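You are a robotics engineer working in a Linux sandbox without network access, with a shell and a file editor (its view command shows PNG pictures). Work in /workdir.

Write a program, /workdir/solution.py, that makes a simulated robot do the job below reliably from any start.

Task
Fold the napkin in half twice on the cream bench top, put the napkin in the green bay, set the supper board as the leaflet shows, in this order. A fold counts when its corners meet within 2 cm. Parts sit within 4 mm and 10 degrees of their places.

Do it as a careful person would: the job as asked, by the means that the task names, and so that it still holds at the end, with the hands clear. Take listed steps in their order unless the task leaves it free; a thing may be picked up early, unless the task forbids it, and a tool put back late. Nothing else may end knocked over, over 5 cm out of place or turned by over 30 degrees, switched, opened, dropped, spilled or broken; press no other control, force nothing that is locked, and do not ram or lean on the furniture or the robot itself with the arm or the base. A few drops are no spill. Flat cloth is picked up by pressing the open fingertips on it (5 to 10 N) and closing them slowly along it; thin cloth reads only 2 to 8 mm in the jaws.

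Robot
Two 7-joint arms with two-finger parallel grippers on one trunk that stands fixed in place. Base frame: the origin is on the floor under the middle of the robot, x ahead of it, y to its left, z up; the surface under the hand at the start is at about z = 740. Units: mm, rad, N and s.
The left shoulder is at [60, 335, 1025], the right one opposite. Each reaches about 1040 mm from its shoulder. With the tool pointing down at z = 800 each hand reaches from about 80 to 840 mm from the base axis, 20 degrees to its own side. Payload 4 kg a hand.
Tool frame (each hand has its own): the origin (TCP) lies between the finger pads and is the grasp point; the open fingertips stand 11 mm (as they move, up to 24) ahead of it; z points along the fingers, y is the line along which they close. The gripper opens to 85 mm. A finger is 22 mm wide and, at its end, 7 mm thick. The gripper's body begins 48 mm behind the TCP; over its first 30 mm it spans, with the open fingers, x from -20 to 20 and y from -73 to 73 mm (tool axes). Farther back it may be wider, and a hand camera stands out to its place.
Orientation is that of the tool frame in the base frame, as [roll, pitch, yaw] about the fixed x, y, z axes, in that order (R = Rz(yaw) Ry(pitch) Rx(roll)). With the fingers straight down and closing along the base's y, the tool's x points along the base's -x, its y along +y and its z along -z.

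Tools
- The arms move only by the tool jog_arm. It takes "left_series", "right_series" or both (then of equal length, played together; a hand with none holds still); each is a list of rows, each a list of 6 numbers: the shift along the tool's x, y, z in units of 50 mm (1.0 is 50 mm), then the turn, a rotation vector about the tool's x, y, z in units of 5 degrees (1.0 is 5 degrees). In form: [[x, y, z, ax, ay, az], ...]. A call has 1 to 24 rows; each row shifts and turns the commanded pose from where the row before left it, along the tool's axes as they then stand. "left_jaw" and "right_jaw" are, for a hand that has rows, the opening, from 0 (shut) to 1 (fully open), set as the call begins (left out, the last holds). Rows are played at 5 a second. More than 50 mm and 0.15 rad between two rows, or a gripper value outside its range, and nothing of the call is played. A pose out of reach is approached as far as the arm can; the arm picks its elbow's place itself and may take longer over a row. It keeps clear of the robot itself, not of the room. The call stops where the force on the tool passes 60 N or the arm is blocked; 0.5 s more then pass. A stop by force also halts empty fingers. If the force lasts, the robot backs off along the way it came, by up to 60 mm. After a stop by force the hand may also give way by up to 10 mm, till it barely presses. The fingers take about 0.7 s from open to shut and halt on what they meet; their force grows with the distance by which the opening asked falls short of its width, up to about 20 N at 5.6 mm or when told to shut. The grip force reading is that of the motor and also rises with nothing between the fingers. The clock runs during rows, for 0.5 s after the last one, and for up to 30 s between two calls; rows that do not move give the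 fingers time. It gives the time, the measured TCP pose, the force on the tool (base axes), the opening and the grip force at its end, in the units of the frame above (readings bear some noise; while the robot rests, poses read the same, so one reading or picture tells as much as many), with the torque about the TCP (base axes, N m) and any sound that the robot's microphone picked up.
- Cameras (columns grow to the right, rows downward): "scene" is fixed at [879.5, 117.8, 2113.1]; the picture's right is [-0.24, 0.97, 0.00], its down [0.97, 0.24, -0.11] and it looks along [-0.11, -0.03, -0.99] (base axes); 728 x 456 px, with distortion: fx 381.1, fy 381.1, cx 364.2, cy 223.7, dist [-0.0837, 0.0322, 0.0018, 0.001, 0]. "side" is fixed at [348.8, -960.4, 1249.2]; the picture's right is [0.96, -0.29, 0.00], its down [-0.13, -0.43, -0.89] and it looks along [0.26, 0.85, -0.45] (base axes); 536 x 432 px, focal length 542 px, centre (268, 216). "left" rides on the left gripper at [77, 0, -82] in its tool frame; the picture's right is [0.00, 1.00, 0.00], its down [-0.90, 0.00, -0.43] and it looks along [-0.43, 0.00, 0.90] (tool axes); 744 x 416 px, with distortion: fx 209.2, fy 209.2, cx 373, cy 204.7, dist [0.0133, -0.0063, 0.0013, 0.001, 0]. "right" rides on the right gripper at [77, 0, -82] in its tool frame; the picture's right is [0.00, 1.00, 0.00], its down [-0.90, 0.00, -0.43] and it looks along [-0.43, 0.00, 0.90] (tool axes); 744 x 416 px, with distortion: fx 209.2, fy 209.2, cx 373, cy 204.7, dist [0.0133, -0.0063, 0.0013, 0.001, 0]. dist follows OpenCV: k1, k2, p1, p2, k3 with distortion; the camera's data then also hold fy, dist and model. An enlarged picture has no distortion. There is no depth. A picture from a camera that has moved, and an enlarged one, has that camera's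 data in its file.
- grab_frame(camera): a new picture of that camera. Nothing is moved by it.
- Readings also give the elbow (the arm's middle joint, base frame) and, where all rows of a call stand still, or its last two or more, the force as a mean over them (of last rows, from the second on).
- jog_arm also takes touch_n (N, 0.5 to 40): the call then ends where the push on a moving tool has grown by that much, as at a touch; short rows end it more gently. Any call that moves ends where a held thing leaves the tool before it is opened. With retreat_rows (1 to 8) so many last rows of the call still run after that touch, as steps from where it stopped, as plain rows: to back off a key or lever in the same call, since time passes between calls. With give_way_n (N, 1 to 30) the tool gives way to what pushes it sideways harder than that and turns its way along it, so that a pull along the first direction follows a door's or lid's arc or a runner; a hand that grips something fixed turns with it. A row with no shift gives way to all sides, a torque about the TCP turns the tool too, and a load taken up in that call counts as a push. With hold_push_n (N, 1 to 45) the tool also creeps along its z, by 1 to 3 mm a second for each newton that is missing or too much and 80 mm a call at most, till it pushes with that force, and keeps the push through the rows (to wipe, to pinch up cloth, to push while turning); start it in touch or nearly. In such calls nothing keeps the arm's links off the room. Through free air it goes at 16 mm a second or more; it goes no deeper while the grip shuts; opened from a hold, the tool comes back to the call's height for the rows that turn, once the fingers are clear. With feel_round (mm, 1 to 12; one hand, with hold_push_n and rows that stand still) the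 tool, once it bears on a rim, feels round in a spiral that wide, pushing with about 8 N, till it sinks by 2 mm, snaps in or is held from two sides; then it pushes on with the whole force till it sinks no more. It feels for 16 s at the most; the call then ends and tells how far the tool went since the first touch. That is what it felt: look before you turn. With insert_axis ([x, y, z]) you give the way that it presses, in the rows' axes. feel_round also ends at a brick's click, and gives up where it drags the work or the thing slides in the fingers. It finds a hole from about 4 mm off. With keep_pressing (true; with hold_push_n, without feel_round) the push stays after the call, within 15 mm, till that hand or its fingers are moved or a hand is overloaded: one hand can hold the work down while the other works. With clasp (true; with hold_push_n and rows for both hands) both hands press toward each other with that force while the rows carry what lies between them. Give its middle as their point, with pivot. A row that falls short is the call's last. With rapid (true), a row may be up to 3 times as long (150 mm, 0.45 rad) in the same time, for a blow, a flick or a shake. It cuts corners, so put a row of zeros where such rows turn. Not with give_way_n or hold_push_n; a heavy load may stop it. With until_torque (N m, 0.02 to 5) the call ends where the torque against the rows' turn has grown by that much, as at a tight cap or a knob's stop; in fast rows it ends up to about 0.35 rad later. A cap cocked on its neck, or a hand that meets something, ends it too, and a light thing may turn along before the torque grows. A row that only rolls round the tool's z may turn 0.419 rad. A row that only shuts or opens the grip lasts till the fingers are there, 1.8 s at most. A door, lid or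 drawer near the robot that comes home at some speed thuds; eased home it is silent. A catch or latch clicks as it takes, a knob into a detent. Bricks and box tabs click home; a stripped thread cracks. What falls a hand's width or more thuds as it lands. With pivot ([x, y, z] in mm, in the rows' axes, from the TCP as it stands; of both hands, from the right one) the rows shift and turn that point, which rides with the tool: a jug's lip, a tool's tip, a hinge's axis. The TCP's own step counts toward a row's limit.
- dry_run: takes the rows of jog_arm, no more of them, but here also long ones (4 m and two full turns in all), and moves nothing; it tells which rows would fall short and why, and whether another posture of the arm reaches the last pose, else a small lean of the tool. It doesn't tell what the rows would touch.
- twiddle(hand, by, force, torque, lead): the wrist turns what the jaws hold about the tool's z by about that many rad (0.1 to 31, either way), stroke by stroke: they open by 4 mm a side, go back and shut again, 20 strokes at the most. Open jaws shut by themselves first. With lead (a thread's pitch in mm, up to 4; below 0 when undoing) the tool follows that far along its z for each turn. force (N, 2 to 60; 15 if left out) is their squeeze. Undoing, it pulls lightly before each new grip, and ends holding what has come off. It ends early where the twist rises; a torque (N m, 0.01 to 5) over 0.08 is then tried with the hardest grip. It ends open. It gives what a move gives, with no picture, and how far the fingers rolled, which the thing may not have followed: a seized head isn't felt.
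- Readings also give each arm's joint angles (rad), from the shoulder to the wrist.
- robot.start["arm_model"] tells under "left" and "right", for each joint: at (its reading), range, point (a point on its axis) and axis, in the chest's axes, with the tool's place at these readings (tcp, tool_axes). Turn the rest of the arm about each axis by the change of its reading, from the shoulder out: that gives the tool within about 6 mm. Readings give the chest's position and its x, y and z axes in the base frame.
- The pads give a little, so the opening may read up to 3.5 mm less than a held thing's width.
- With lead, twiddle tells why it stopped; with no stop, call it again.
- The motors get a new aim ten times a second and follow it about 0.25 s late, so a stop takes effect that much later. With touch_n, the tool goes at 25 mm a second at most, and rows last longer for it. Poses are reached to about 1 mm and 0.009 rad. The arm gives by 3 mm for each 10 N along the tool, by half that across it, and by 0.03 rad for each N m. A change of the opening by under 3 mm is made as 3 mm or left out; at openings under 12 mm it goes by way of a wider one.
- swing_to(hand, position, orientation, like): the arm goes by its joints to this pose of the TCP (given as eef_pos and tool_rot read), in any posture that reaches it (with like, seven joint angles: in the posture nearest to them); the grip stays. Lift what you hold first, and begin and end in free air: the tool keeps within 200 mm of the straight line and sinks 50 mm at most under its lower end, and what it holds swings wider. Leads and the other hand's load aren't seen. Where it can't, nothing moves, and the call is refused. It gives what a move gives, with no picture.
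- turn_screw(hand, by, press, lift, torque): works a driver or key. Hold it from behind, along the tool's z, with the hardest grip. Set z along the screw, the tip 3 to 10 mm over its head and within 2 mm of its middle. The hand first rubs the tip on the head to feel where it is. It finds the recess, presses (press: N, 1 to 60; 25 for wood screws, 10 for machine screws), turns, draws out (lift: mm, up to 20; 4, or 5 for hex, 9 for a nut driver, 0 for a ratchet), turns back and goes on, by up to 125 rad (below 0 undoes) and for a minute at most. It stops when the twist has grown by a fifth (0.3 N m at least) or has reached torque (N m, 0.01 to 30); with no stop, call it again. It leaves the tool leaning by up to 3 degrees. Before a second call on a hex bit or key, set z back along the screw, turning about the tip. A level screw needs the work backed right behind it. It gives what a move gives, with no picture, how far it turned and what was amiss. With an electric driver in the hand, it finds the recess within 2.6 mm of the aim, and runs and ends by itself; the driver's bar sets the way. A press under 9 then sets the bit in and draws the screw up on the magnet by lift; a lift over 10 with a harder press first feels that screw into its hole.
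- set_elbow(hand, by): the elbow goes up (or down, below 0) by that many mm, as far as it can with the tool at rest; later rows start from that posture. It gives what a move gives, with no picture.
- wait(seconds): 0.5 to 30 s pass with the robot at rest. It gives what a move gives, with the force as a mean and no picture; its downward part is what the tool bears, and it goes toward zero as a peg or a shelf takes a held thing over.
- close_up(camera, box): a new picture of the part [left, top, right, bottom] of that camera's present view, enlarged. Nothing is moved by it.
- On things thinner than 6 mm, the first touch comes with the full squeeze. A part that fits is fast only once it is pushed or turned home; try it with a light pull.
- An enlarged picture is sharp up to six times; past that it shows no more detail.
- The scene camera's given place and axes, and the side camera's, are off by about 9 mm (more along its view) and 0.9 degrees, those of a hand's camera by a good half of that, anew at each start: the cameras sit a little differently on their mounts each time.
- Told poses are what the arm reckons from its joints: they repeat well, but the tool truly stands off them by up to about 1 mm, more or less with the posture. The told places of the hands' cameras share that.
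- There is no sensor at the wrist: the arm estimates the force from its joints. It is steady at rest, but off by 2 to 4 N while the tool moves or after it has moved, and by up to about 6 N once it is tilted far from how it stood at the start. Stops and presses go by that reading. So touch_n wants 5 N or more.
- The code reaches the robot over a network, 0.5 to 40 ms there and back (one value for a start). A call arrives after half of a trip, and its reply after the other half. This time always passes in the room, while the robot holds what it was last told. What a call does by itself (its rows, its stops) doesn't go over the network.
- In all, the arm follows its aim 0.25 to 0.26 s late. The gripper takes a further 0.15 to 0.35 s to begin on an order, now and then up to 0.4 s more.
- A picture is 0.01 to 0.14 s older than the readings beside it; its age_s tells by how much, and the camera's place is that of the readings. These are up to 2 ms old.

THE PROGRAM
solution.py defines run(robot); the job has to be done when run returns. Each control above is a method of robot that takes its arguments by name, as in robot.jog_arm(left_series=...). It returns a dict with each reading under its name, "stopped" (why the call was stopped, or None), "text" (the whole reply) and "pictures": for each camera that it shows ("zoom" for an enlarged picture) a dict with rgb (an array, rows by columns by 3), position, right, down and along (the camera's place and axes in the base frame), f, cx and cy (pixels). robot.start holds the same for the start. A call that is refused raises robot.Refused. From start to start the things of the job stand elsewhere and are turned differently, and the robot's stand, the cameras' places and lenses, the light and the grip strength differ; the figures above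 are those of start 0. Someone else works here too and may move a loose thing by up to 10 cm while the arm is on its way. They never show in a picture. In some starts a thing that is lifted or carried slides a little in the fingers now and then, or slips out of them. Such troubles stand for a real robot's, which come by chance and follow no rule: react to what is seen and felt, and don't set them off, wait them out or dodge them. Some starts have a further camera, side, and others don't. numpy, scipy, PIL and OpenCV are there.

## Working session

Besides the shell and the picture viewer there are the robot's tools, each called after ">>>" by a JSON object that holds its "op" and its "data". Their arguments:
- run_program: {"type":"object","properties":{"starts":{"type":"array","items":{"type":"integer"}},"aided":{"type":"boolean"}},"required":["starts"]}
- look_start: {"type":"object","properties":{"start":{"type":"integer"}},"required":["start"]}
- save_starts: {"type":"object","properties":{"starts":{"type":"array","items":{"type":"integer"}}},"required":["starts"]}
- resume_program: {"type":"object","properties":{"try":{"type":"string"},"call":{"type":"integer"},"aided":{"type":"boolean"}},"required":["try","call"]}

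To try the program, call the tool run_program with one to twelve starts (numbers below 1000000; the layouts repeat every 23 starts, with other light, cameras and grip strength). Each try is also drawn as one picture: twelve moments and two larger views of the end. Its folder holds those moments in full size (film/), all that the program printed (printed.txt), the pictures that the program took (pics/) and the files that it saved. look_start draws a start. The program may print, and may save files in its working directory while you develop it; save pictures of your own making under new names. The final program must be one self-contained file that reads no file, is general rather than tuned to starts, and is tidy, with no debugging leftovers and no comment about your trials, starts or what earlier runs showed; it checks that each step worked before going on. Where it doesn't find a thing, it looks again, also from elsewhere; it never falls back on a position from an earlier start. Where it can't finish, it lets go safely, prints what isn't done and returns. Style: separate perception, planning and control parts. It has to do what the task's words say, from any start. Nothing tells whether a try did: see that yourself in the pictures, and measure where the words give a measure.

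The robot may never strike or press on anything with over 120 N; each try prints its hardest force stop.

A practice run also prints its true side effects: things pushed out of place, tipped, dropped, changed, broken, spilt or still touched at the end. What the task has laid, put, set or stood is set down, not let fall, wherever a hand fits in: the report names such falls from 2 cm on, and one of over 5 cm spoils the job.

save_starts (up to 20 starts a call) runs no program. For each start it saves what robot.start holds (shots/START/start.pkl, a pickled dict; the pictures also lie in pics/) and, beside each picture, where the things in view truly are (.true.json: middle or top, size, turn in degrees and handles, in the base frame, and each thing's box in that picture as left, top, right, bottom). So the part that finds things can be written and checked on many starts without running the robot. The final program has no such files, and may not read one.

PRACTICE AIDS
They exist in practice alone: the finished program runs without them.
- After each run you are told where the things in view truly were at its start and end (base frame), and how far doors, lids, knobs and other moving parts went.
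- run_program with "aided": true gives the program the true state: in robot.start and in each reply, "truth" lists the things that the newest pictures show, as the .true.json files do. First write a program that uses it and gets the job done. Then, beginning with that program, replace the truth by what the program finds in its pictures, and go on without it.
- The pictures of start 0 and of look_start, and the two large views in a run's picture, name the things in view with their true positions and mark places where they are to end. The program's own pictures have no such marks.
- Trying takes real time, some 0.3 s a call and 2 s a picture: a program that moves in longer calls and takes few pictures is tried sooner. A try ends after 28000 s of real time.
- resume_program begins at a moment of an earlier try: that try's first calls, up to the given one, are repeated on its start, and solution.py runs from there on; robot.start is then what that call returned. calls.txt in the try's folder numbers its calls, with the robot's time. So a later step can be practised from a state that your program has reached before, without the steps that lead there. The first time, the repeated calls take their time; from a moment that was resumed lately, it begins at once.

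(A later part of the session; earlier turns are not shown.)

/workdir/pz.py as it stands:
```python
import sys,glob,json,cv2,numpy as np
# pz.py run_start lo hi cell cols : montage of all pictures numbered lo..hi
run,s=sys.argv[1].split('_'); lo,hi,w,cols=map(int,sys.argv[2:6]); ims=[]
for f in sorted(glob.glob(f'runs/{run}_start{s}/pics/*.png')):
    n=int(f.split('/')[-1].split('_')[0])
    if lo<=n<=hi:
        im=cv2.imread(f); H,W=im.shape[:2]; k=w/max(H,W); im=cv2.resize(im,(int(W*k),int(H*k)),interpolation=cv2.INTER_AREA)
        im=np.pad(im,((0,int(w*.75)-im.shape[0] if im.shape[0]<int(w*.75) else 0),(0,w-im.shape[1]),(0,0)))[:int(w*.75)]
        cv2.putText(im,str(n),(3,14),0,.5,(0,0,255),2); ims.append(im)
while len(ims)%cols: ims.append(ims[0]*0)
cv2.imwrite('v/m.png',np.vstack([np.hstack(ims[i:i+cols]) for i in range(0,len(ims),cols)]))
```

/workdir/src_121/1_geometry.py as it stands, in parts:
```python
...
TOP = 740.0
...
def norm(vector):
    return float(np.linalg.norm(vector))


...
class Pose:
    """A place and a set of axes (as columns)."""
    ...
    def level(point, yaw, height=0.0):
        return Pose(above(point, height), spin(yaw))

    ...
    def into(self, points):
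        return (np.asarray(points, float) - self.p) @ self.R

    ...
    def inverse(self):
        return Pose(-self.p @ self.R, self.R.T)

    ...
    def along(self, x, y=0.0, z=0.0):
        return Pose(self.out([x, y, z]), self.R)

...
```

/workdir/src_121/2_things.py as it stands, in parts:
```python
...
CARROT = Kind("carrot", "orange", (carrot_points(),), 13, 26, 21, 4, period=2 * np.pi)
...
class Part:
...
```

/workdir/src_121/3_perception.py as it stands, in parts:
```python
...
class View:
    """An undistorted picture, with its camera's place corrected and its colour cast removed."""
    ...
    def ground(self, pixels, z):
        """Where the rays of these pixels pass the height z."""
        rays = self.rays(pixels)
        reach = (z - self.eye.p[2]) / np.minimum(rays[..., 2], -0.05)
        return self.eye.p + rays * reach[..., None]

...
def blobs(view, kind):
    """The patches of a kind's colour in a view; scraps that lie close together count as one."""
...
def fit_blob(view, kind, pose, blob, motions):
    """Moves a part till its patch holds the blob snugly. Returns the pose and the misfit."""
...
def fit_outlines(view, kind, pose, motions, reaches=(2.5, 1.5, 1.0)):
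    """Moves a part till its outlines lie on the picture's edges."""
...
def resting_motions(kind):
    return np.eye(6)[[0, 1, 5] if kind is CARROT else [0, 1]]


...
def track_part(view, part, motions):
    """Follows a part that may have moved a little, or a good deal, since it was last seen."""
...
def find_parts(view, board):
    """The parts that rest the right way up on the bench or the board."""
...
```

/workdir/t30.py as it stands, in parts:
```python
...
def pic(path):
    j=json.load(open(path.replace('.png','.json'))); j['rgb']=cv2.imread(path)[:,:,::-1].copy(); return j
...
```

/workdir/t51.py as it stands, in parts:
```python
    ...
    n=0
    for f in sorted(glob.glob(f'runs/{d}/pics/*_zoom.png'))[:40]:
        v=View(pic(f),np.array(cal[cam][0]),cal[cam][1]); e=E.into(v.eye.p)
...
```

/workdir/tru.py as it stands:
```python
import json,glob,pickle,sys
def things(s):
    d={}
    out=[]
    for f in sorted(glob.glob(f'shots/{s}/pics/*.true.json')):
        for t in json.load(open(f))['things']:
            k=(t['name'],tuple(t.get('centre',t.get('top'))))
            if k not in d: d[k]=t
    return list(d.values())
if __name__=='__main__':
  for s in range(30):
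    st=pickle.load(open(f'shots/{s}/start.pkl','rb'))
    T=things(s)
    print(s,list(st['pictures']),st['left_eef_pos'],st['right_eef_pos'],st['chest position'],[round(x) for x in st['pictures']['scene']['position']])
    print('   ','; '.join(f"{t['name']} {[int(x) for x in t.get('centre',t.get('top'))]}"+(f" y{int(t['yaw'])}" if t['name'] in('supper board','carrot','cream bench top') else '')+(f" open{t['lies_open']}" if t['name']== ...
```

View /workdir/v/a.png

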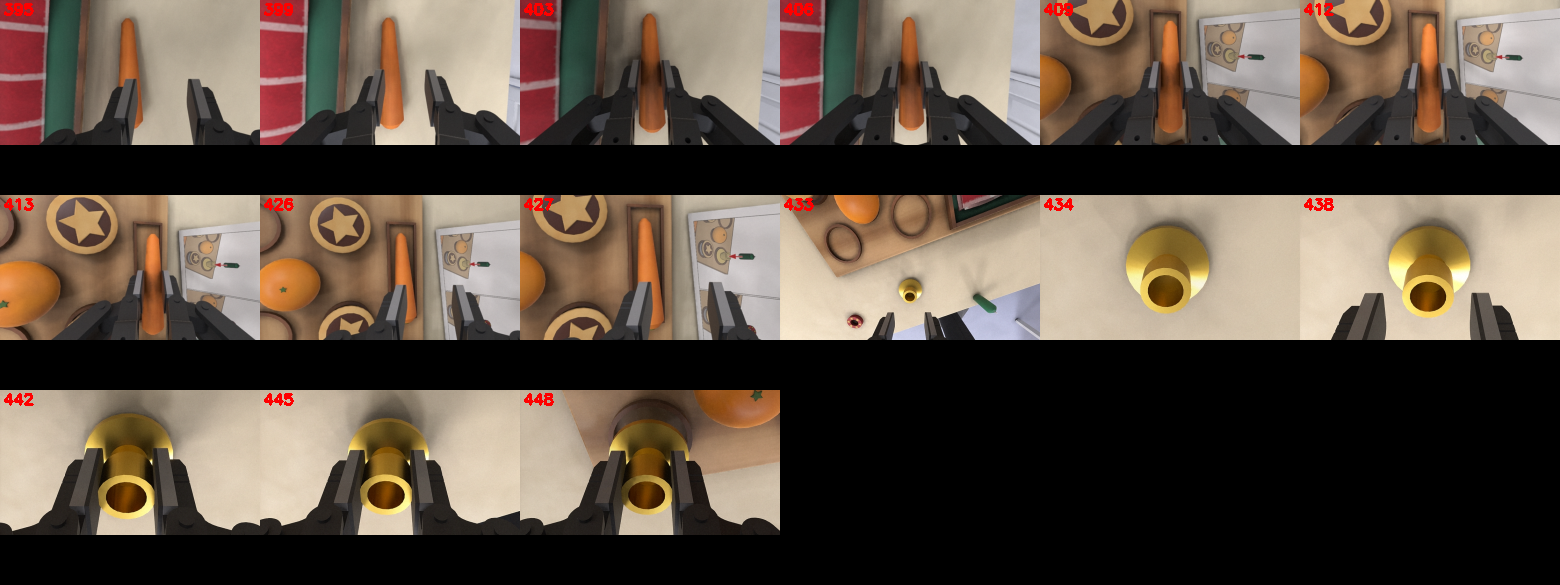

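View /workdir/v/m.png

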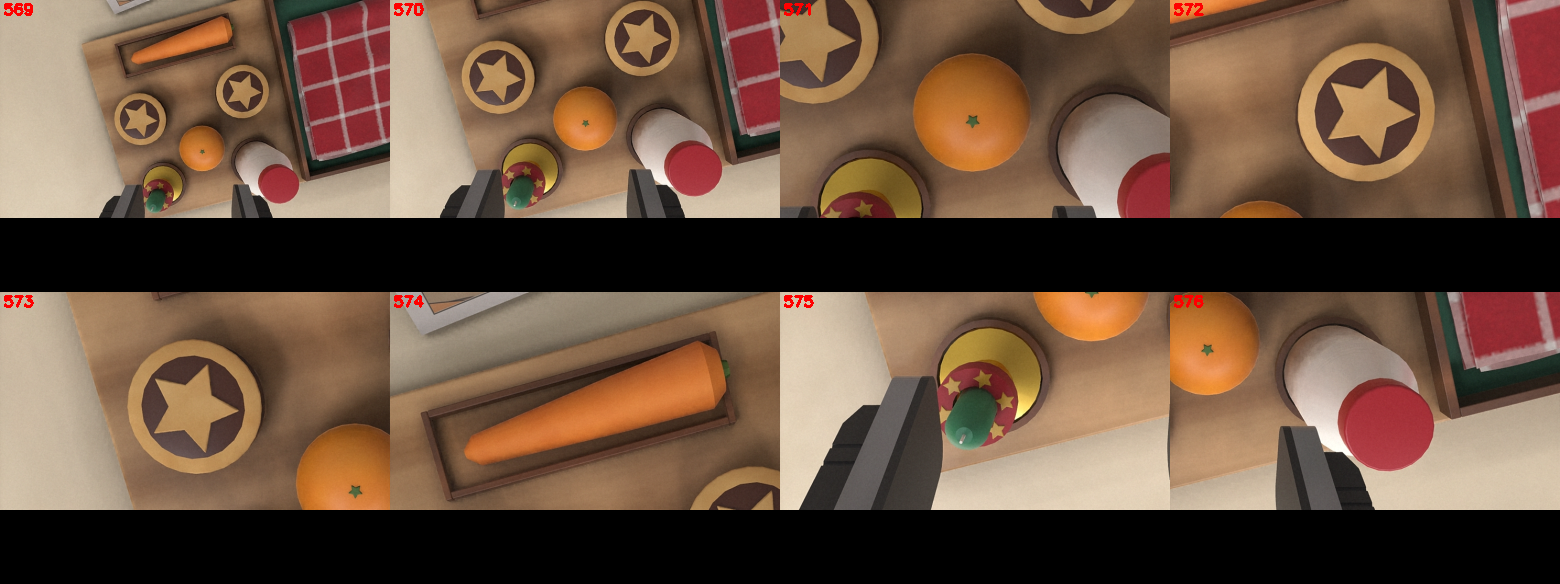

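```bash
cd /workdir && ls runs/121_start142/pics | grep png | tail -75 | sed 's/_zoom.png//' | tr '\n' ' '; tail -175 runs/121_start142/calls.txt | awk '{printf "%s:%s:%s ", $1,$2,substr($4,1,3)}' | cut -c1-1500; python3 pz.py 121_142 590 680 260 6
```

```text
496 500 511 514 518 521 522 532 533 536 537 541 552 556 559 562 563 573 574 577 578 582 586 589 592 595 596 609 610 614 615 619 623 626 630 633 634 644 645 648 649 653 657 660 663 666 667 678 679 682 683 687 691 694 698 701 702 712 713 716 717 721 725 728 737 740 741 744 747 750 753 756 759 762 765 534:981.8:clo 535:985.3:jog 536:986.0:jog 537:986.1:clo 538:986.8:jog 539:987.5:jog 540:987.6:clo 541:987.6:clo 542:988.4:jog 543:989.1:jog 544:989.8:jog 545:991.3:jog 546:992.0:jog 547:993.6:jog 548:994.5:jog 549:995.8:jog 550:997.5:jog 551:998.4:jog 552:999.8:jog 553:1000.5:jog 554:1000.5:clo 555:1000.5:clo 556:1004.7:jog 557:1005.5:jog 558:1005.5:clo 559:1005.6:clo 560:1006.4:jog 561:1007.3:jog 562:1008.0:jog 563:1008.0:clo 564:1010.2:jog 565:1011.9:jog 566:1012.8:jog 567:1012.8:clo 568:1013.8:jog 569:1014.5:jog 570:1014.5:clo 571:1020.3:jog 572:1021.6:jog 573:1022.3:jog 574:1022.3:clo 575:1023.1:jog 576:1023.8:jog 577:1023.8:clo 578:1023.9:clo 579:1025.0:jog 580:1025.7:jog 581:1026.4:jog 582:1028.8:jog 583:1029.5:jog 584:1031.3:jog 585:1032.2:jog 586:1033.5:jog 587:1034.2:jog 588:1034.2:clo 589:1034.3:clo 590:1037.1:jog 591:1037.8:jog 592:1037.9:clo 593:1038.0:clo 594:1038.8:jog 595:1039.7:jog 596:1040.4:jog 597:1040.4:clo 598:1043.2:jog 599:1044.9:jog 600:1045.8:jog 601:1045.8:clo 602:1046.8:jog 603:1047.5:jog 604:1047.5:clo 605:1051.7:jog 606:1052.4:jog 607:1052.5:clo 608:1053.2:jog 609:1053.9:jog 610:1053.9:clo 611:1054.0:clo 612:1054.7:jog 613:1055.5:jog 614:1056.2:jog 615:1059.1:jog 616:1059.8:jog 617:1061.5:jog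 618:1062.5:jog 619:1063.9:jog 620:1064.6:jog 621:1064.7:clo 622:1064.7:clo 623:1068.0:jog 624:1068.7:jog 625:1068.7:clo 626:1068.8:clo 627:1070.4:jog 628:1071.3:jog 629:1072.8:jog 630:1072.8:clo 631:1074.3:jog 632:1076.2:jog 633:1077.2:jog 634:1077.2:clo 635:
```

View /workdir/v/m.png

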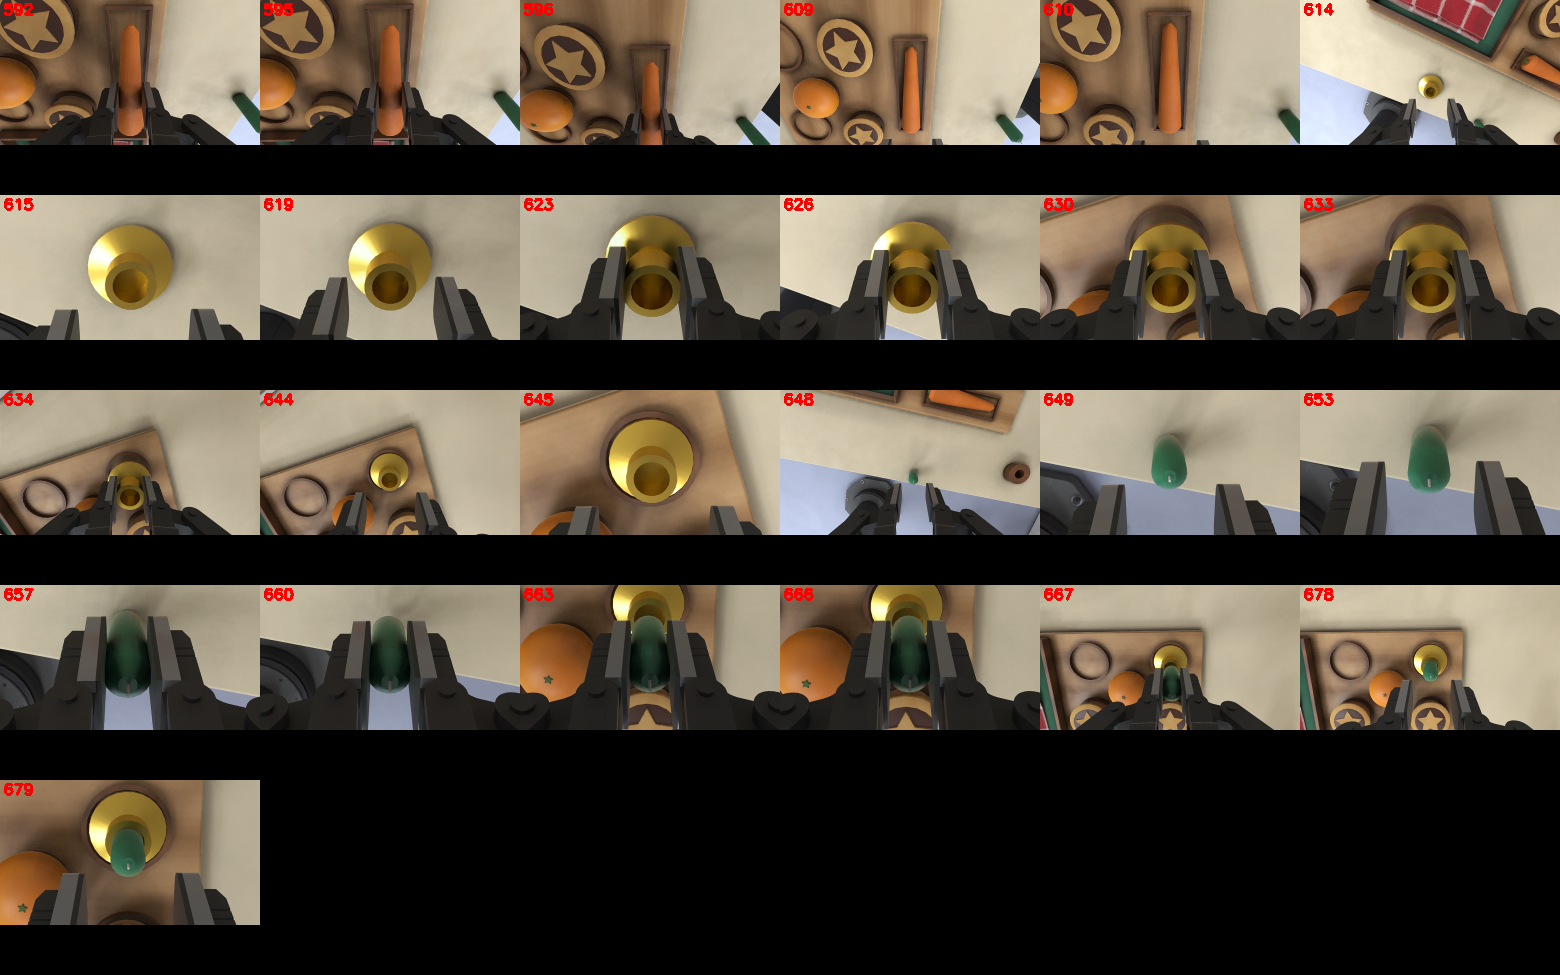

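```bash
cd /workdir && cat src/7_control.py; sed -n 45,132p src/1_geometry.py; cat devlib.py
```

```text
# ======================================================================================
# Control
# ======================================================================================

STILL = [[0.0] * 6]
TOUCH = 5.0
TWISTED = (0.9, 1.7, 0.9, 1.7, 1.7, 1.7, 1.7)   # how far each joint may be from the plain posture


class Rig:
    """The robot's arms and cameras."""

    def __init__(self, robot):
        self.robot = robot
        self.reading = start = robot.start
        self.arms = {hand: Arm(start["arm_model"][hand], np.array(start["chest position"])) for hand in HANDS}
        self.mounts = {camera: np.zeros(6) for camera in start["pictures"]}
        self.tints = {camera: np.zeros(2) for camera in start["pictures"]}
        self.lenses = {camera: View(picture, np.zeros(6), (0, 0)) for camera, picture in start["pictures"].items()}
        self.cameras = {hand: self.pose(hand).inverse() @ self.lenses[hand].told for hand in HANDS}

    def pose(self, hand):
        return Pose(np.array(self.reading[hand + "_eef_pos"], float),
                    Rotation.from_euler("xyz", self.reading[hand + "_tool_rot"]).as_matrix())

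    def width(self, hand):
        return self.reading[hand + "_width"]

    def holds(self, *hands):
        """Whether there is cloth between the shut fingers of all these hands."""
        return all(self.width(hand) > 0.6 for hand in hands)

    def look(self, camera, points=None):
        """An enlarged view that holds these points, or the whole view."""
        lens = self.lenses[camera]
        size = np.array(lens.rgb.shape[1::-1])
        low, high = np.zeros(2), size
        if points is not None:
            if camera in HANDS:
                lens.told = self.pose(camera) @ self.cameras[camera]
            lens.remount(self.mounts[camera])
            pixels = np.clip(lens.project(np.reshape(points, (-1, 3))), 0, size)
            half = size / 2 * np.clip(np.max(np.ptp(pixels, axis=0) / size), 1 / 6, 1)
            middle = np.clip((pixels.min(0) + pixels.max(0)) / 2, half, size - half)
            low, high = middle - half, middle + half
        return self.enlarge(camera, (*low, *high))

    def enlarge(self, camera, box):
        reply = self.robot.close_up(camera=camera, box=[int(round(value)) for value in box])
        return View(reply["pictures"]["zoom"], self.mounts[camera], self.tints[camera])

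    def play(self, rows, opening=None, **options):
        """Plays the rows of each hand. Returns why they were stopped, or None."""
        for first in range(0, len(next(iter(rows.values()))), 24):
            series = {hand + "_series": rows[hand][first:first + 24] for hand in rows}
            if opening is not None:
                series.update({hand + "_jaw": float(np.clip(opening / OPENING, 0, 1)) for hand in rows})
            self.reading = self.robot.jog_arm(**series, **options)
            if self.reading["stopped"]:
                break
        return self.reading["stopped"]

    def rows(self, ways, step, turn):
        """The rows that take the hands through their lists of poses, in step with each other."""
        now = {hand: self.pose(hand) for hand in ways}
        rows = {hand: [] for hand in ways}
        for goals in zip(*ways.values()):
            legs = {hand: (goal.p - now[hand].p, rotvec(now[hand].R.T @ goal.R)) for hand, goal in zip(ways, goals)}
            count = int(np.ceil(max(max(norm(shift) / step, norm(twist) / turn) for shift, twist in legs.values()) - 1e-4))
            for hand, (shift, twist) in legs.items():
                for index in range(count):
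                    axes = now[hand].R @ rot(twist * index / count)
                    rows[hand].append((np.r_[shift @ axes / 50, twist / np.radians(5)] / count).tolist())
            now = dict(zip(ways, goals))
        return {hand: rows[hand] or STILL for hand in rows}

    def follow(self, ways, step=45.0, turn=0.145, opening=None, **options):
        return self.play(self.rows(ways, step, turn), opening, **options)

    def thread(self, ways, **options):
        """Takes hands through their ways, leaving out any pose that an arm balks at. Returns whether they got to the last."""
        while all(ways.values()):
            stop = self.follow(ways, **options)
            self.pause(ways, 2)
            DBG("   at", [(round(norm(self.pose(h).p - w[-1].p)), self.width(h)) for h, w in ways.items()])
            if all(self.is_at(hand, way[-1]) for hand, way in ways.items()):
                return True
            if "force" in (stop or ""):
                break
            misses = np.sum([[norm(pose.p - self.pose(hand).p) for pose in way] for hand, way in ways.items()], axis=0)
            ways = {hand: way[misses.argmin() + 1:] for hand, way in ways.items()}
        return False

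    def could_follow(self, hand, poses):
        """Whether a hand would get through these poses from where it stands. Nothing moves."""
        rows = self.rows({hand: poses[::-1 - len(poses) // 24][::-1]}, 1000, np.pi)[hand]
        reply = self.robot.dry_run(**{hand + "_series": rows})
        DBG("   dry", reply["text"][:150]) if "every row" not in reply["text"] else None
        return hand + " hand would fall short" not in reply

    def move(self, hand, *poses, **options):
        return self.follow({hand: poses}, **options)

    def way(self, hand, goal, start=None):
        return self.arms[hand].way(start or self.pose(hand), goal, self.reading[hand + "_joint angles"][6])

    def travel(self, hand, goal, clear=140.0, **options):
        """Goes to a pose by way of at least this height over the bench."""
        start, arm = self.pose(hand), self.arms[hand]
        if norm(flat(goal.p - start.p)) < 25 and norm(rotvec(start.R.T @ goal.R)) < 0.2:
            return self.move(hand, goal, **options)
        ends = [pose.raised(max(0.0, TOP + clear - pose.p[2])) for pose in (start, goal)]
        stop = self.move(hand, ends[0], *self.way(hand, ends[1], ends[0]), goal, **options)
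        if stop or (arm.reaches(goal) and norm(self.pose(hand).p - goal.p) > 15):
            self.move(hand, self.pose(hand).raised(30))
            stop = self.move(hand, *self.way(hand, ends[1]), goal)
        return stop

    def settle(self, hand, goal, **options):
        """Goes to a pose nearby and corrects till the tool is there."""
        for _ in range(3):
            self.move(hand, goal, **options)
            if norm(self.pose(hand).p - goal.p) < 0.3:
                break

    def pause(self, hands, rows=1, opening=None, **options):
        return self.play({hand: STILL * rows for hand in hands}, opening, **options)

    def grip(self, hands, opening, **options):
        """Sends the fingers to an opening and waits till they have come to rest."""
        self.pause(hands, 4, opening, **options)
        for _ in range(8):
            before = [self.width(hand) for hand in hands]
            self.pause(hands, 2, **options)
            if np.allclose([self.width(hand) for hand in hands], before, atol=0.35):
                break

    def touch(self, hand, goal, slack, step=3.0):
        """Goes toward a pose till the tool meets something.

        The force reading can feign a touch, so one that comes more than `slack` early must repeat.
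        """
        for _ in range(4):
            before = self.pose(hand).p
            stopped = self.move(hand, goal, step=step, touch_n=TOUCH)
            here = self.pose(hand).p
            if not stopped or norm(here - goal.p) < slack or norm(here - before) < 0.8:
                break

    def downward(self, *hands):
        """Straight down, in the axes of these hands' tools as nearly as may be."""
        return unit(sum(-UP @ self.pose(hand).R for hand in hands)).tolist()

    def swing(self, hand, goal):
        """Goes to a pose in free air by the joints, into the arm's plainest posture. Returns whether that could be done."""
        with suppress(self.robot.Refused):
            self.reading = self.robot.swing_to(hand=hand, position=goal.p.tolist(), like=self.arms[hand].posture(goal),
                                               orientation=Rotation.from_matrix(goal.R).as_euler("xyz").tolist())
        return self.is_at(hand, goal)

    def rest(self, *hands):
        """Takes hands out of the way, and out of any twisted posture."""
        for hand in hands:
            arm = self.arms[hand]
            goal = arm.rest_pose()
            if norm(self.pose(hand).p - goal.p) > 20:
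                self.travel(hand, goal, clear=250)
                angles = np.array(self.reading[hand + "_joint angles"])
                if angles[5] < 0:
                    self.swing(hand, arm.rest_pose(1.3))
                if angles[5] < 0 or np.any(np.abs(angles - arm.posture(goal)) > TWISTED):
                    self.swing(hand, goal)
                    DBG("   twisted", hand, angles.round(2).tolist(), np.round(self.reading[hand + "_joint angles"], 2).tolist())

    def stand_down(self):
        """Sets down whatever the hands hold, and takes them out of the way."""
        for hand in HANDS:
            if self.holds(hand) and self.reading[hand + "_grasp_force"] > 2:
                pose = self.pose(hand)
                self.touch(hand, Pose(above(pose.p, 15), pose.R), 0, step=5)
                self.grip([hand], self.width(hand) + 2 * SPARE)
                self.move(hand, self.pose(hand).raised(120), step=20)
        self.rest(*HANDS)

    def view_from_above(self, hand, point, distance, half, turn=0.0, lean=0.44):
        """Takes the hand's camera over a point and returns a view of the square round it."""
        pose = self.arms[hand].vantage(self.cameras[hand], point, distance, turn, lean)
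        self.travel(hand, pose)
        self.pause([hand])
        return self.look(hand, point + lathe(((half, 0),), 8))

    def view_past_fingers(self, hand, point, distance):
        """Takes the hand's camera over a point and returns the part of its view that the fingers leave free."""
        self.travel(hand, self.arms[hand].vantage(self.cameras[hand], point, distance, lean=0.15, aim=0.3))
        self.pause([hand])
        lens = self.lenses[hand]
        bottom = lens.centre[1] + 0.16 * lens.f
        half = bottom / 2 * lens.rgb.shape[1] / lens.rgb.shape[0]
        return self.enlarge(hand, (lens.centre[0] - half, 0, lens.centre[0] + half, bottom))

    def hover(self, hand, goal, opening, clear=140.0, onward=()):
        """Brings a hand to a pose in free air, in another posture of the arm if it falls short there or on its way onward."""
        self.travel(hand, goal, clear, opening=opening)
        if not self.is_at(hand, goal) or (onward and not self.could_follow(hand, onward)):
            DBG("  short", hand, self.pose(hand).p - goal.p, np.round(self.reading[hand + "_joint angles"], 2).tolist())
            self.swing(hand, goal.raised(60))
            self.move(hand, goal)
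        if not self.is_at(hand, goal):
            raise Failure("the napkin is out of reach")

    def is_at(self, hand, goal):
        pose = self.pose(hand)
        return norm(pose.p - goal.p) < 8 and norm(rotvec(pose.R.T @ goal.R)) < 0.15

    def press(self, ways, opening, push):
        """Brings each hand's fingertips down on cloth, to about its way's first pose. Returns the options that keep up the push."""
        poses = {hand: way[0] for hand, way in ways.items()}
        for hand, pose in poses.items():
            self.hover(hand, pose.raised(60), opening, onward=ways[hand])
        self.follow({hand: [pose.raised(20)] for hand, pose in poses.items()}, step=20)
        bias = np.mean([self.reading[hand + "_ft_force"][2] for hand in poses])
        for hand, pose in poses.items():
            self.touch(hand, pose.raised(-10), 20)
        hold = dict(hold_push_n=float(np.clip(push + bias / 2, 2, 35)), insert_axis=self.downward(*poses))
        self.pause(poses, 2 + int(push / 5), **hold)
        DBG("   press", bias, [(self.pose(h).p - p.p, self.reading[h + "_ft_force"], round(np.degrees(np.arccos(min(1, -p.R[2, 2]))))) for h, p in poses.items()])
        return hold

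    def stroke(self, ways, opening, push):
        """Presses on cloth at each hand's first pose, slides it along through the others and lifts off."""
        hold = self.press(ways, opening, push)
        self.follow({hand: [pose.raised(self.pose(hand).p[2] - poses[0].p[2]) for pose in poses[1:]]
                     for hand, poses in ways.items()}, step=12, turn=0.1, **hold)
        self.follow({hand: [self.pose(hand).raised(70)] for hand in ways})

    def drag(self, hand, way, opening, push, step, thickest=np.inf):
        """Pinches the cloth at a way's first pose and takes it through the others, unless the pinch is empty or too thick.

        Returns whether it did.
        """
        hold = self.press({hand: way}, opening, push)
        self.pause([hand], 2, 0, **hold)
        for _ in range(4):
            before = self.width(hand)
            self.pause([hand], 2, **hold)
            if abs(self.width(hand) - before) < 0.35:
                break
        self.move(hand, self.pose(hand).raised(5 + 0.3 * push), step=6)
        caught = self.holds(hand) and self.width(hand) < thickest
        DBG("  pinch", [(hand, self.width(hand), self.reading[hand + "_grasp_force"])])
        if caught:
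            self.move(hand, *way[1:], step=step, turn=0.12)
        return caught

    def unpinch(self, hand, opening, push=3.0):
        """Sets a hand's pleat down and smooths it out as the fingers open."""
        if abs(self.pose(hand).R[2, 1]) < 0.08:
            self.touch(hand, self.pose(hand).raised(-35), 30)
            self.pause([hand], 3, opening, hold_push_n=push, insert_axis=self.downward(hand))
        else:
            self.move(hand, self.pose(hand).raised(-10))
            self.pause([hand], 3, 22)
        self.move(hand, self.pose(hand).raised(70), step=20)


def rotvec(matrix):
    return Rotation.from_matrix(matrix).as_rotvec()


def spin(angle):
    return rot(UP * angle)


def norm(vector):
    return float(np.linalg.norm(vector))


def unit(vector):
    return np.asarray(vector, float) / max(norm(vector), 1e-9)


def wrap(angle, period=2 * np.pi):
    return (angle + period / 2) % period - period / 2


def bearing(vector):
    vector = np.asarray(vector, float)
    return np.arctan2(vector[..., 1], vector[..., 0])


def toward(angle):
    return np.stack([np.cos(angle), np.sin(angle), 0.0 * angle], -1)


def flat(vector):
    return np.array([vector[0], vector[1], 0.0])


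def above(point, height=0.0):
    """The point at this height over the bench top."""
    return np.array([point[0], point[1], TOP + height])


@dataclass
class Pose:
    """A place and a set of axes (as columns)."""
    p: np.ndarray
    R: np.ndarray

    @staticmethod
    def level(point, yaw, height=0.0):
        return Pose(above(point, height), spin(yaw))

    @property
    def yaw(self):
        return bearing(self.R[:, 0])

    def out(self, local):
        return np.asarray(local, float) @ self.R.T + self.p

    def into(self, points):
        return (np.asarray(points, float) - self.p) @ self.R

    def __matmul__(self, other):
        return Pose(self.out(other.p), self.R @ other.R)

    def inverse(self):
        return Pose(-self.p @ self.R, self.R.T)

    def moved(self, shift):
        return Pose(self.p + shift, self.R)

    def raised(self, height):
        return self.moved(UP * height)

    def turned(self, angle):
        return Pose(self.p, self.R @ spin(angle))

    def along(self, x, y=0.0, z=0.0):
        return Pose(self.out([x, y, z]), self.R)

    def blend(self, other, share):
        return Pose(self.p + share * (other.p - self.p),
                    self.R @ rot(share * rotvec(self.R.T @ other.R)))


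def lathe(profile, count=48):
    """Points on a solid of revolution about z, from its (radius, height) profile."""
    angle = np.linspace(0, 2 * np.pi, count, endpoint=False)
    return np.vstack([np.c_[r * np.cos(angle), r * np.sin(angle), np.full(count, h)]
                      for r, h in profile])


import pickle
LOG = open('log.txt', 'w')
def DBG(*a): print(*a, file=LOG, flush=True)
LIMIT = [1e9]
class Spy:
    def __init__(s, robot):
        s.r = robot; s.start = dict(robot.start); s.Refused = robot.Refused; s.n = 0; Spy.me = s; s.truth = {}
        s.take(s.start)
        if 'scene' not in s.start['pictures'] or s.start.get('time', 0) > 0:
            s.start['pictures'] = {c: s.grab_frame(camera=c)['pictures'][c] for c in ('scene', 'left', 'right', 'side')}
    def take(s, out):
        s.time = out.get('time', getattr(s, 'time', 0))
        if out.get('truth'):
            s.last = out['truth']
            for t in out['truth']: s.truth[t['name']] = t
    def __getattr__(s, name):
        def call(**k):
            try: out = getattr(s.r, name)(**k)
            except s.Refused as e: DBG('   refused', name, k.get('hand', ''), str(e)[:150]); raise
            s.n += 1; s.take(out)
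            if out.get('stopped') and 'as much as was asked' not in out['stopped']: DBG('   STOP', s.n, out['stopped'][11:95])
            if name != 'dry_run':
                odd = {k: v for k, v in out.items() if isinstance(v, str) and k not in ('text', 'stopped') and v and not k.startswith('stopped in')}
                if odd: DBG('   NOTE', s.n, str(odd)[:260])
            if s.time > LIMIT[0]: LIMIT[0] = 1e9; raise Failure('the dev time limit')
            return out
        return call
def TRUE(kind, pose, tool):
    mid = pose.out([0, 0, kind.height / 2 if kind is not CARROT else 9.3]) if kind is not CANDLE else pose.out([0, 0, 26])
    c = [np.array(t['centre'], float) for t in getattr(Spy.me, 'last', []) if t['name'] == kind.name]
    return ('true', tool.R.T @ (min(c, key=lambda p: norm(p - mid)) - mid)) if c else ''
def true_bench():
    t = Spy.me.truth['cream bench top']; return Pose.level(t['top'], np.radians(t['yaw'] + 90))
def true_corners(): return np.array(Spy.me.truth['napkin']['own_corners'], float) if 'napkin' in Spy.me.truth else np.zeros((4, 3))
SNAP = [0]
def snap(view, centre, yaw, tag='', half=260):
    pts = grid(Pose.level(centre, yaw), half, half, 1.0)[::-1, ::-1]
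    im = np.nan_to_num(np.dstack([view.sample(view.rgb[..., k], pts) for k in (2, 1, 0)])).astype(np.uint8).copy()
    if 'napkin' in Spy.me.truth:
        for i, c in enumerate(Pose.level(centre, yaw).into(true_corners())):
            cv2.putText(im, str(i), (int(half - c[1]) + 4 * i - 6, int(half - c[0]) - 4), 0, .45, (255, 0, 0), 1); cv2.circle(im, (int(half - c[1]), int(half - c[0])), 2, (0, 255, 0), -1)
    cv2.putText(im, tag, (4, 18), 0, .6, (0, 0, 0), 2); cv2.imwrite('o%02d.png' % SNAP[0], im); SNAP[0] += 1
np.set_printoptions(precision=1, suppress=True, legacy='1.25')
def SNAPC(view, c, bench, half=330):
    fr = Pose.level(bench.out([-70, 330, 0]), bench.yaw, 2) if bench.into(c.middle)[1] > 60 else Pose.level(c.middle, bench.yaw, 2)
    pts = grid(fr, half, half, 1.5)[::-1, ::-1]
    im = np.nan_to_num(np.dstack([view.sample(view.rgb[..., k], pts) for k in (2, 1, 0)])).astype(np.uint8).copy()
    f = lambda P: tuple(int(x) for x in ((half - fr.into(P)[:2]) / 1.5)[::-1])
    tips = c.tips(); s = ''
    for t in tips:
        cv2.line(im, f(t.p), f(t.p + 20 * toward(t.outward)), (0, 255, 255), 2); cv2.putText(im, '%d' % (100 * t.lattice), f(t.p + 30 * toward(t.outward)), 0, .6, (0, 0, 0), 2)
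    if 'napkin' in Spy.me.truth:
        C = true_corners()
        for i, q in enumerate(C): cv2.circle(im, f(q), 3, (0, 255, 0), -1); cv2.putText(im, str(i), f(q), 0, .6, (255, 0, 0), 2)
        s = ' '.join('%d,%d,%d' % tuple(q) for q in bench.into(C)) + ' ' + ' '.join(f'{i}{j}:{norm(C[i] - C[j]):.0f}' for i in range(4) for j in range(i) if norm(C[i] - C[j]) < 80)
    cv2.imwrite('o%02d.png' % SNAP[0], im); SNAP[0] += 1
    fr, hf = c.box()
    return 'o%02d t%d n%d %.2f %s box %.0f %.0f | %s' % (SNAP[0] - 1, Spy.me.time, Spy.me.n, c.share, '' if c.whole else 'CUT', *(2 * hf), s)
def GAPS(C): return ' '.join(f'{i}{j}:{norm(C[i] - C[j]):.0f}' for i in range(4) for j in range(i) if norm(C[i] - C[j]) < 80)
def PEEK(rig, hand, bench):
    if 'napkin' not in Spy.me.truth: return ''
    v = rig.look(hand); cv2.imwrite('s%02d.png' % NS[0], v.rgb[::2, ::2, ::-1].astype(np.uint8)); NS[0] += 1
    C = true_corners(); return 's%02d z ' % (NS[0] - 1) + ' '.join('%d' % (q[2] - TOP) for q in C) + ' ' + GAPS(C)
NS = [0]
def SIDEV(rig, point, half=130, tag='', cam='side'):
    if cam not in rig.lenses: cam = 'scene'
    v = rig.look(cam, point + np.array([(sx * half, sy * half, sz * half * 0.6) for sx in (-1, 1) for sy in (-1, 1) for sz in (-1, 1)]) * 0.62)
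    if 'napkin' not in Spy.me.truth: return ''
    im = v.rgb[..., ::-1].astype(np.uint8).copy(); C = true_corners()
    for i, q in enumerate(v.project(C)): cv2.putText(im, str(i), tuple(int(x) for x in q), 0, .5, (255, 0, 0), 2)
    cv2.putText(im, tag, (60, 18), 0, .6, (0, 0, 0), 2); cv2.imwrite('s%02d.png' % NS[0], im); NS[0] += 1
    return 's%02d %s z ' % (NS[0] - 1, tag) + ' '.join('%d' % (q[2] - TOP) for q in C) + ' ' + GAPS(C)
class FakePlace:
    def __init__(s, rig):
        s.rig = rig; rig.look('scene'); s.bench = true_bench()
        s.board = Pose.level(s.bench.out([-110, -170, 0]), s.bench.yaw - np.pi / 2)
def quick(robot):
    rig = Rig(Spy(robot)); key = round(float(rig.lenses['left'].f), 1), round(float(rig.lenses['scene'].f), 1)
    if key in CAL:
        place = FakePlace(rig)
        for c in rig.mounts: rig.mounts[c], rig.tints[c] = (np.array(x) for x in CAL[key][c])
    else:
        place = Workplace(rig); DBG('CAL[%r] = %r' % (key, {c: (rig.mounts[c].round(4).tolist(), rig.tints[c].round(3).tolist()) for c in rig.mounts}))
    f = Folder.__new__(Folder); f.place, f.rig = place, rig; f.middle = above(true_corners().mean(0))
    if norm(true_corners() - true_corners().mean(0)) < 400: f.middle = above(Spy.me.truth['napkin']['centre'])
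    f.hands = sorted(HANDS, key=lambda hand: -norm(f.middle - rig.arms[hand].shoulder))
    f.arms = [rig.arms[h] for h in f.hands]; f.hand, f.arm = f.hands[1], f.arms[1]; f.last = None; f.misses = []; f.pair = [rig.arms[h] for h in HANDS]
    f.room = Room(Surroundings(place.bench, place.board, []))
    return rig, f
CAL = {}
CAL[(209.2, 381.1)] = {'scene': ([0.0, 0.0, 0.0, 0.0, 0.0, 0.0], [-0.046, -0.002]), 'left': ([3.3044, -3.0781, 1.4102, 1.0903, -0.341, 0.9611], [-0.028, 0.013]), 'right': ([3.2907, 4.0438, 1.1519, 1.1622, -1.0307, 0.5878], [-0.032, 0.01]), 'side': ([0.0, 0.0, 0.0, 0.0, 0.0, 0.0], [0.0, 0.0])}
def TIPV(rig, hand, tag='', half=50):
    v = rig.look(hand, rig.pose(hand).out(np.array([(x, y, 22) for x in (-10, 45) for y in (-half, half)])))
    im = v.rgb[..., ::-1].astype(np.uint8).copy(); C = true_corners()
    cv2.putText(im, tag, (90, 30), 0, 1, (0, 0, 0), 2); cv2.imwrite('s%02d.png' % NS[0], im); NS[0] += 1
    return 's%02d %s z ' % (NS[0] - 1, tag) + ' '.join('%d' % (q[2] - TOP) for q in C) + ' ' + GAPS(C)
def LOCAL(frame): return str(frame.into(true_corners()).round().astype(int).tolist()).replace(' ', '') if 'napkin' in Spy.me.truth else ''
NG = [0]
def SNAPG(view, c, frame):
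    pts = grid(frame, 170, 170, 1.0)[::-1, ::-1]
    im = np.nan_to_num(np.dstack([view.sample(view.rgb[..., k], pts) for k in (2, 1, 0)])).astype(np.uint8).copy()
    for q in frame.into(c.outline)[::4]: cv2.circle(im, (int(170 - q[1]), int(170 - q[0])), 0, (0, 255, 255), -1)
    if 'napkin' in Spy.me.truth:
        for i, q in enumerate(frame.into(true_corners())): cv2.circle(im, (int(170 - q[1]), int(170 - q[0])), 2, (0, 255, 0), -1)
    cv2.imwrite('g%02d.png' % NG[0], im); NG[0] += 1
    return 'g%02d n%d' % (NG[0] - 1, Spy.me.n)

def FRONT(front):
    if 'cream bench top' not in Spy.me.truth: return ''
    E = true_bench().along(-350); return E.into(front.p), round(np.degrees(wrap(front.yaw - E.yaw)), 2)
CAL[(209.2, 476.8)] = {'scene': ([0.0, 0.0, 0.0, 0.0, 0.0, 0.0], [-0.002, 0.016]), 'right': ([-0.6726, 0.2305, -0.6297, 0.7385, -1.7683, 0.8328], [-0.02, 0.007]), 'left': ([-3.3556, 4.8825, -5.8331, -1.0675, -1.7808, 0.9805], [0.006, 0.029]), 'side': ([0.0, 0.0, 0.0, 0.0, 0.0, 0.0], [0.0, 0.0])}
CAL[(209.2, 412.9)] = {'scene': ([0.0, 0.0, 0.0, 0.0, 0.0, 0.0], [0.053, 0.048]), 'right': ([-1.5059, -0.8936, 0.179, 0.1342, -0.576, 2.1608], [0.021, 0.031]), 'left': ([-1.5139, -4.363, -2.4228, 0.5184, -0.5311, -0.099], [0.028, 0.018]), 'side': ([0.0, 0.0, 0.0, 0.0, 0.0, 0.0], [0.0, 0.0])}
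CAL[(209.2, 374.4)] = {'scene': ([0.0, 0.0, 0.0, 0.0, 0.0, 0.0], [0.004, 0.013]), 'right': ([-1.7, 3.4172, 4.03, 2.4898, 0.0198, 1.5271], [0.001, -0.001]), 'left': ([-2.8428, 6.4628, -0.8825, -1.1534, -2.1566, -0.2044], [0.007, 0.015]), 'side': ([0.0, 0.0, 0.0, 0.0, 0.0, 0.0], [0.0, 0.0])}
CAL[(209.2, 508.3)] = {'scene': ([0.0, 0.0, 0.0, 0.0, 0.0, 0.0], [-0.013, -0.002]), 'left': ([-7.2849, 3.7107, -10.8705, 0.5328, 1.7019, -1.6771], [-0.049, -0.027]), 'right': ([-3.1689, -2.2899, 16.0267, -0.6201, -1.0257, 0.7565], [-0.058, -0.027]), 'side': ([0.0, 0.0, 0.0, 0.0, 0.0, 0.0], [0.0, 0.0])}
CAL[(209.2, 449.0)] = {'scene': ([0.0, 0.0, 0.0, 0.0, 0.0, 0.0], [-0.0, -0.004]), 'left': ([2.2762, 5.6132, 3.1033, -1.1396, 0.4733, 0.7139], [-0.027, -0.032]), 'right': ([-1.5865, -4.6596, 6.9226, -1.3188, -0.5227, 1.2766], [0.004, -0.004]), 'side': ([0.0, 0.0, 0.0, 0.0, 0.0, 0.0], [0.0, 0.0])}
CAL[(209.2, 522.8)] = {'scene': ([0.0, 0.0, 0.0, 0.0, 0.0, 0.0], [0.058, 0.05]), 'left': ([1.5789, -5.5891, 17.3784, -0.5278, -0.9822, 2.2637], [0.032, 0.022]), 'right': ([4.9192, -4.0724, 1.335, -2.07, -0.2097, 1.509], [0.001, 0.001]), 'side': ([0.0, 0.0, 0.0, 0.0, 0.0, 0.0], [0.0, 0.0])}
CAL[(209.2, 453.5)] = {'scene': ([0.0, 0.0, 0.0, 0.0, 0.0, 0.0], [0.04, 0.024]), 'right': ([1.3875, 0.0854, 3.3397, 2.2035, 0.3728, -1.2206], [0.03, 0.016]), 'left': ([0.8372, -0.18, -11.9809, -0.9587, -0.1318, 0.97], [0.064, 0.045]), 'side': ([0.0, 0.0, 0.0, 0.0, 0.0, 0.0], [0.0, 0.0])}
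CAL[(209.2, 571.6)] = {'scene': ([0.0, 0.0, 0.0, 0.0, 0.0, 0.0], [0.046, 0.008]), 'right': ([-1.5363, -0.3832, -2.3788, 0.5339, 0.4776, 2.6269], [-0.03, -0.055]), 'left': ([-0.5855, 1.593, 3.5861, -0.7678, -1.7059, 1.5989], [-0.031, -0.04]), 'side': ([0.0, 0.0, 0.0, 0.0, 0.0, 0.0], [0.0, 0.0])}
```

```bash
cd /workdir && python3 pz.py 121_142 716 747 300 5
```

```text
(no output)
```

View /workdir/v/m.png

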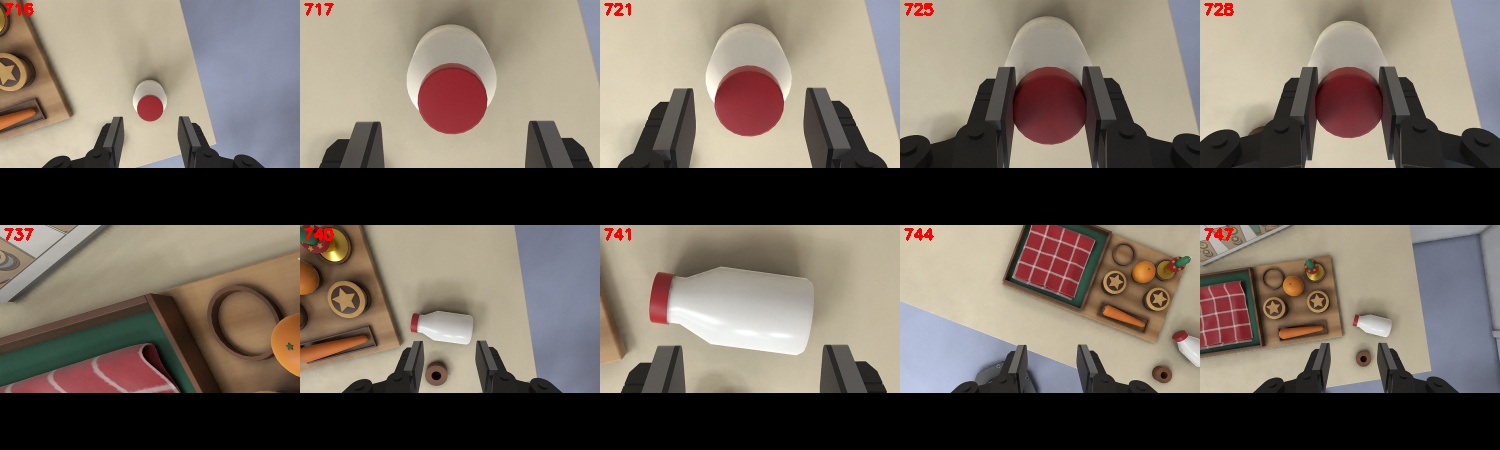

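```bash
cd /workdir && cat > t53.py <<'EOF'
exec(open('t30.py').read().split('def looks')[0])
np.set_printoptions(precision=1,suppress=True)
def V(run,n): return View(pic(f'runs/{run}/pics/{n:03d}_zoom.png'),np.zeros(6),(0,0))
def track2(view, part, motions):
    kind=part.kind; best=fit_outlines(view,kind,part.pose,motions); first=best
    for blob in blobs(view,kind):
        pose,misfit=fit_blob(view,kind,part.pose,blob,motions)
        if misfit<1.5 and norm(pose.p-part.pose.p)<25:
            c=fit_outlines(view,kind,pose,motions)
            print('     blob',part.pose.into(pose.p),round(misfit,2),'->',part.pose.into(c.pose.p),round(c.support,2),'| plain',part.pose.into(first.pose.p),round(first.support,2))
far=Pose.level([0,0,0],0)
run='121_start153'
v=V(run,399); c=[p for p in find_parts(v,far) if p.kind is CARROT][0]
v=V(run,403); sh=np.eye(6)[:3]; c=fit_outlines(v,CARROT,track_part(v,c,resting_motions(CARROT)).pose,sh); seen=v.eye.inverse()@c.pose
for n in (406,409,412):
    v=V(run,n); b=Part(CARROT,v.eye@seen); print(n,'still',round(fit_outlines(v,CARROT,b.pose,sh[1:2],(1.5,1)).support,2)); track2(v,b,sh)
# resting: final inspection pictures of all runs, started from shifted guesses
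for d in sorted(glob.glob('runs/121_*')):
    F=sorted(glob.glob(d+'/pics/*_zoom.png'))
    if '142' in d: continue
    v=View(pic(F[-3]),np.zeros(6),(0,0)); mid=v.ground(v.centre*0+np.array(v.rgb.shape[1::-1])/2,TOP+20)
    c=[p for p in find_parts(v,Pose.level(mid,0)) if p.kind is CARROT]
    if not c: print(d,'none'); continue
    print(d[5:],round(c[0].support,2))
    for s in (6,): track2(v,Part(CARROT,c[0].pose.along(s)),resting_motions(CARROT))
EOF
python3 t53.py
```

```text
406 still 0.83
     blob [-0.3 -0.3 -0.7] 0.24 -> [-0.1 -0.  -0.1] 0.82 | plain [-0.  -0.  -0.1] 0.83
409 still 0.33
     blob [-2.5  0.   0.9] 0.92 -> [-0.8  1.2  4.5] 0.52 | plain [1.7 0.1 2.3] 0.62
412 still 0.33
     blob [-2.5 -0.   0.7] 0.91 -> [1.1 2.  6.6] 0.58 | plain [3.3 0.9 4. ] 0.6
runs/121_start136 none
121_start137 0.8
     blob [-13.1   0.7   0. ] 0.89 -> [-6. -0.  0.] 0.8 | plain [-4.1  0.1  0. ] 0.72
121_start138 0.83
     blob [-6.2 -0.2  0. ] 0.28 -> [-6. -0.  0.] 0.83 | plain [-0.6  0.1  0. ] 0.78
runs/121_start139 none
121_start140 0.82
     blob [-6.6 -0.1  0. ] 0.82 -> [-6.  0.  0.] 0.82 | plain [-3.9  0.1  0. ] 0.73
121_start141 0.58
     blob [-8.1  0.7  0. ] 0.78 -> [-6.  0.  0.] 0.58 | plain [-1.3  0.3  0. ] 0.83
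121_start144 0.52
     blob [-6.  -0.6  0. ] 0.38 -> [-6. -0.  0.] 0.53 | plain [-0.2 -0.3  0. ] 0.77
121_start145 0.83
     blob [-7.8 -0.4  0. ] 0.91 -> [-6.1 -0.   0. ] 0.82 | plain [-2. -0.  0.] 0.73
121_start146 0.83
     blob [-7.2 -0.4  0. ] 0.6 -> [-6.  0.  0.] 0.83 | plain [-0.4  0.3  0. ] 0.57
121_start148 0.97
     blob [-6.4 -0.   0. ] 0.14 -> [-6.  0.  0.] 0.97 | plain [-0.6  0.1  0. ] 0.73
121_start153 0.67
     blob [-6.1  0.1  0. ] 0.38 -> [-6. -0.  0.] 0.68 | plain [-0.4  0.3  0. ] 0.87
```

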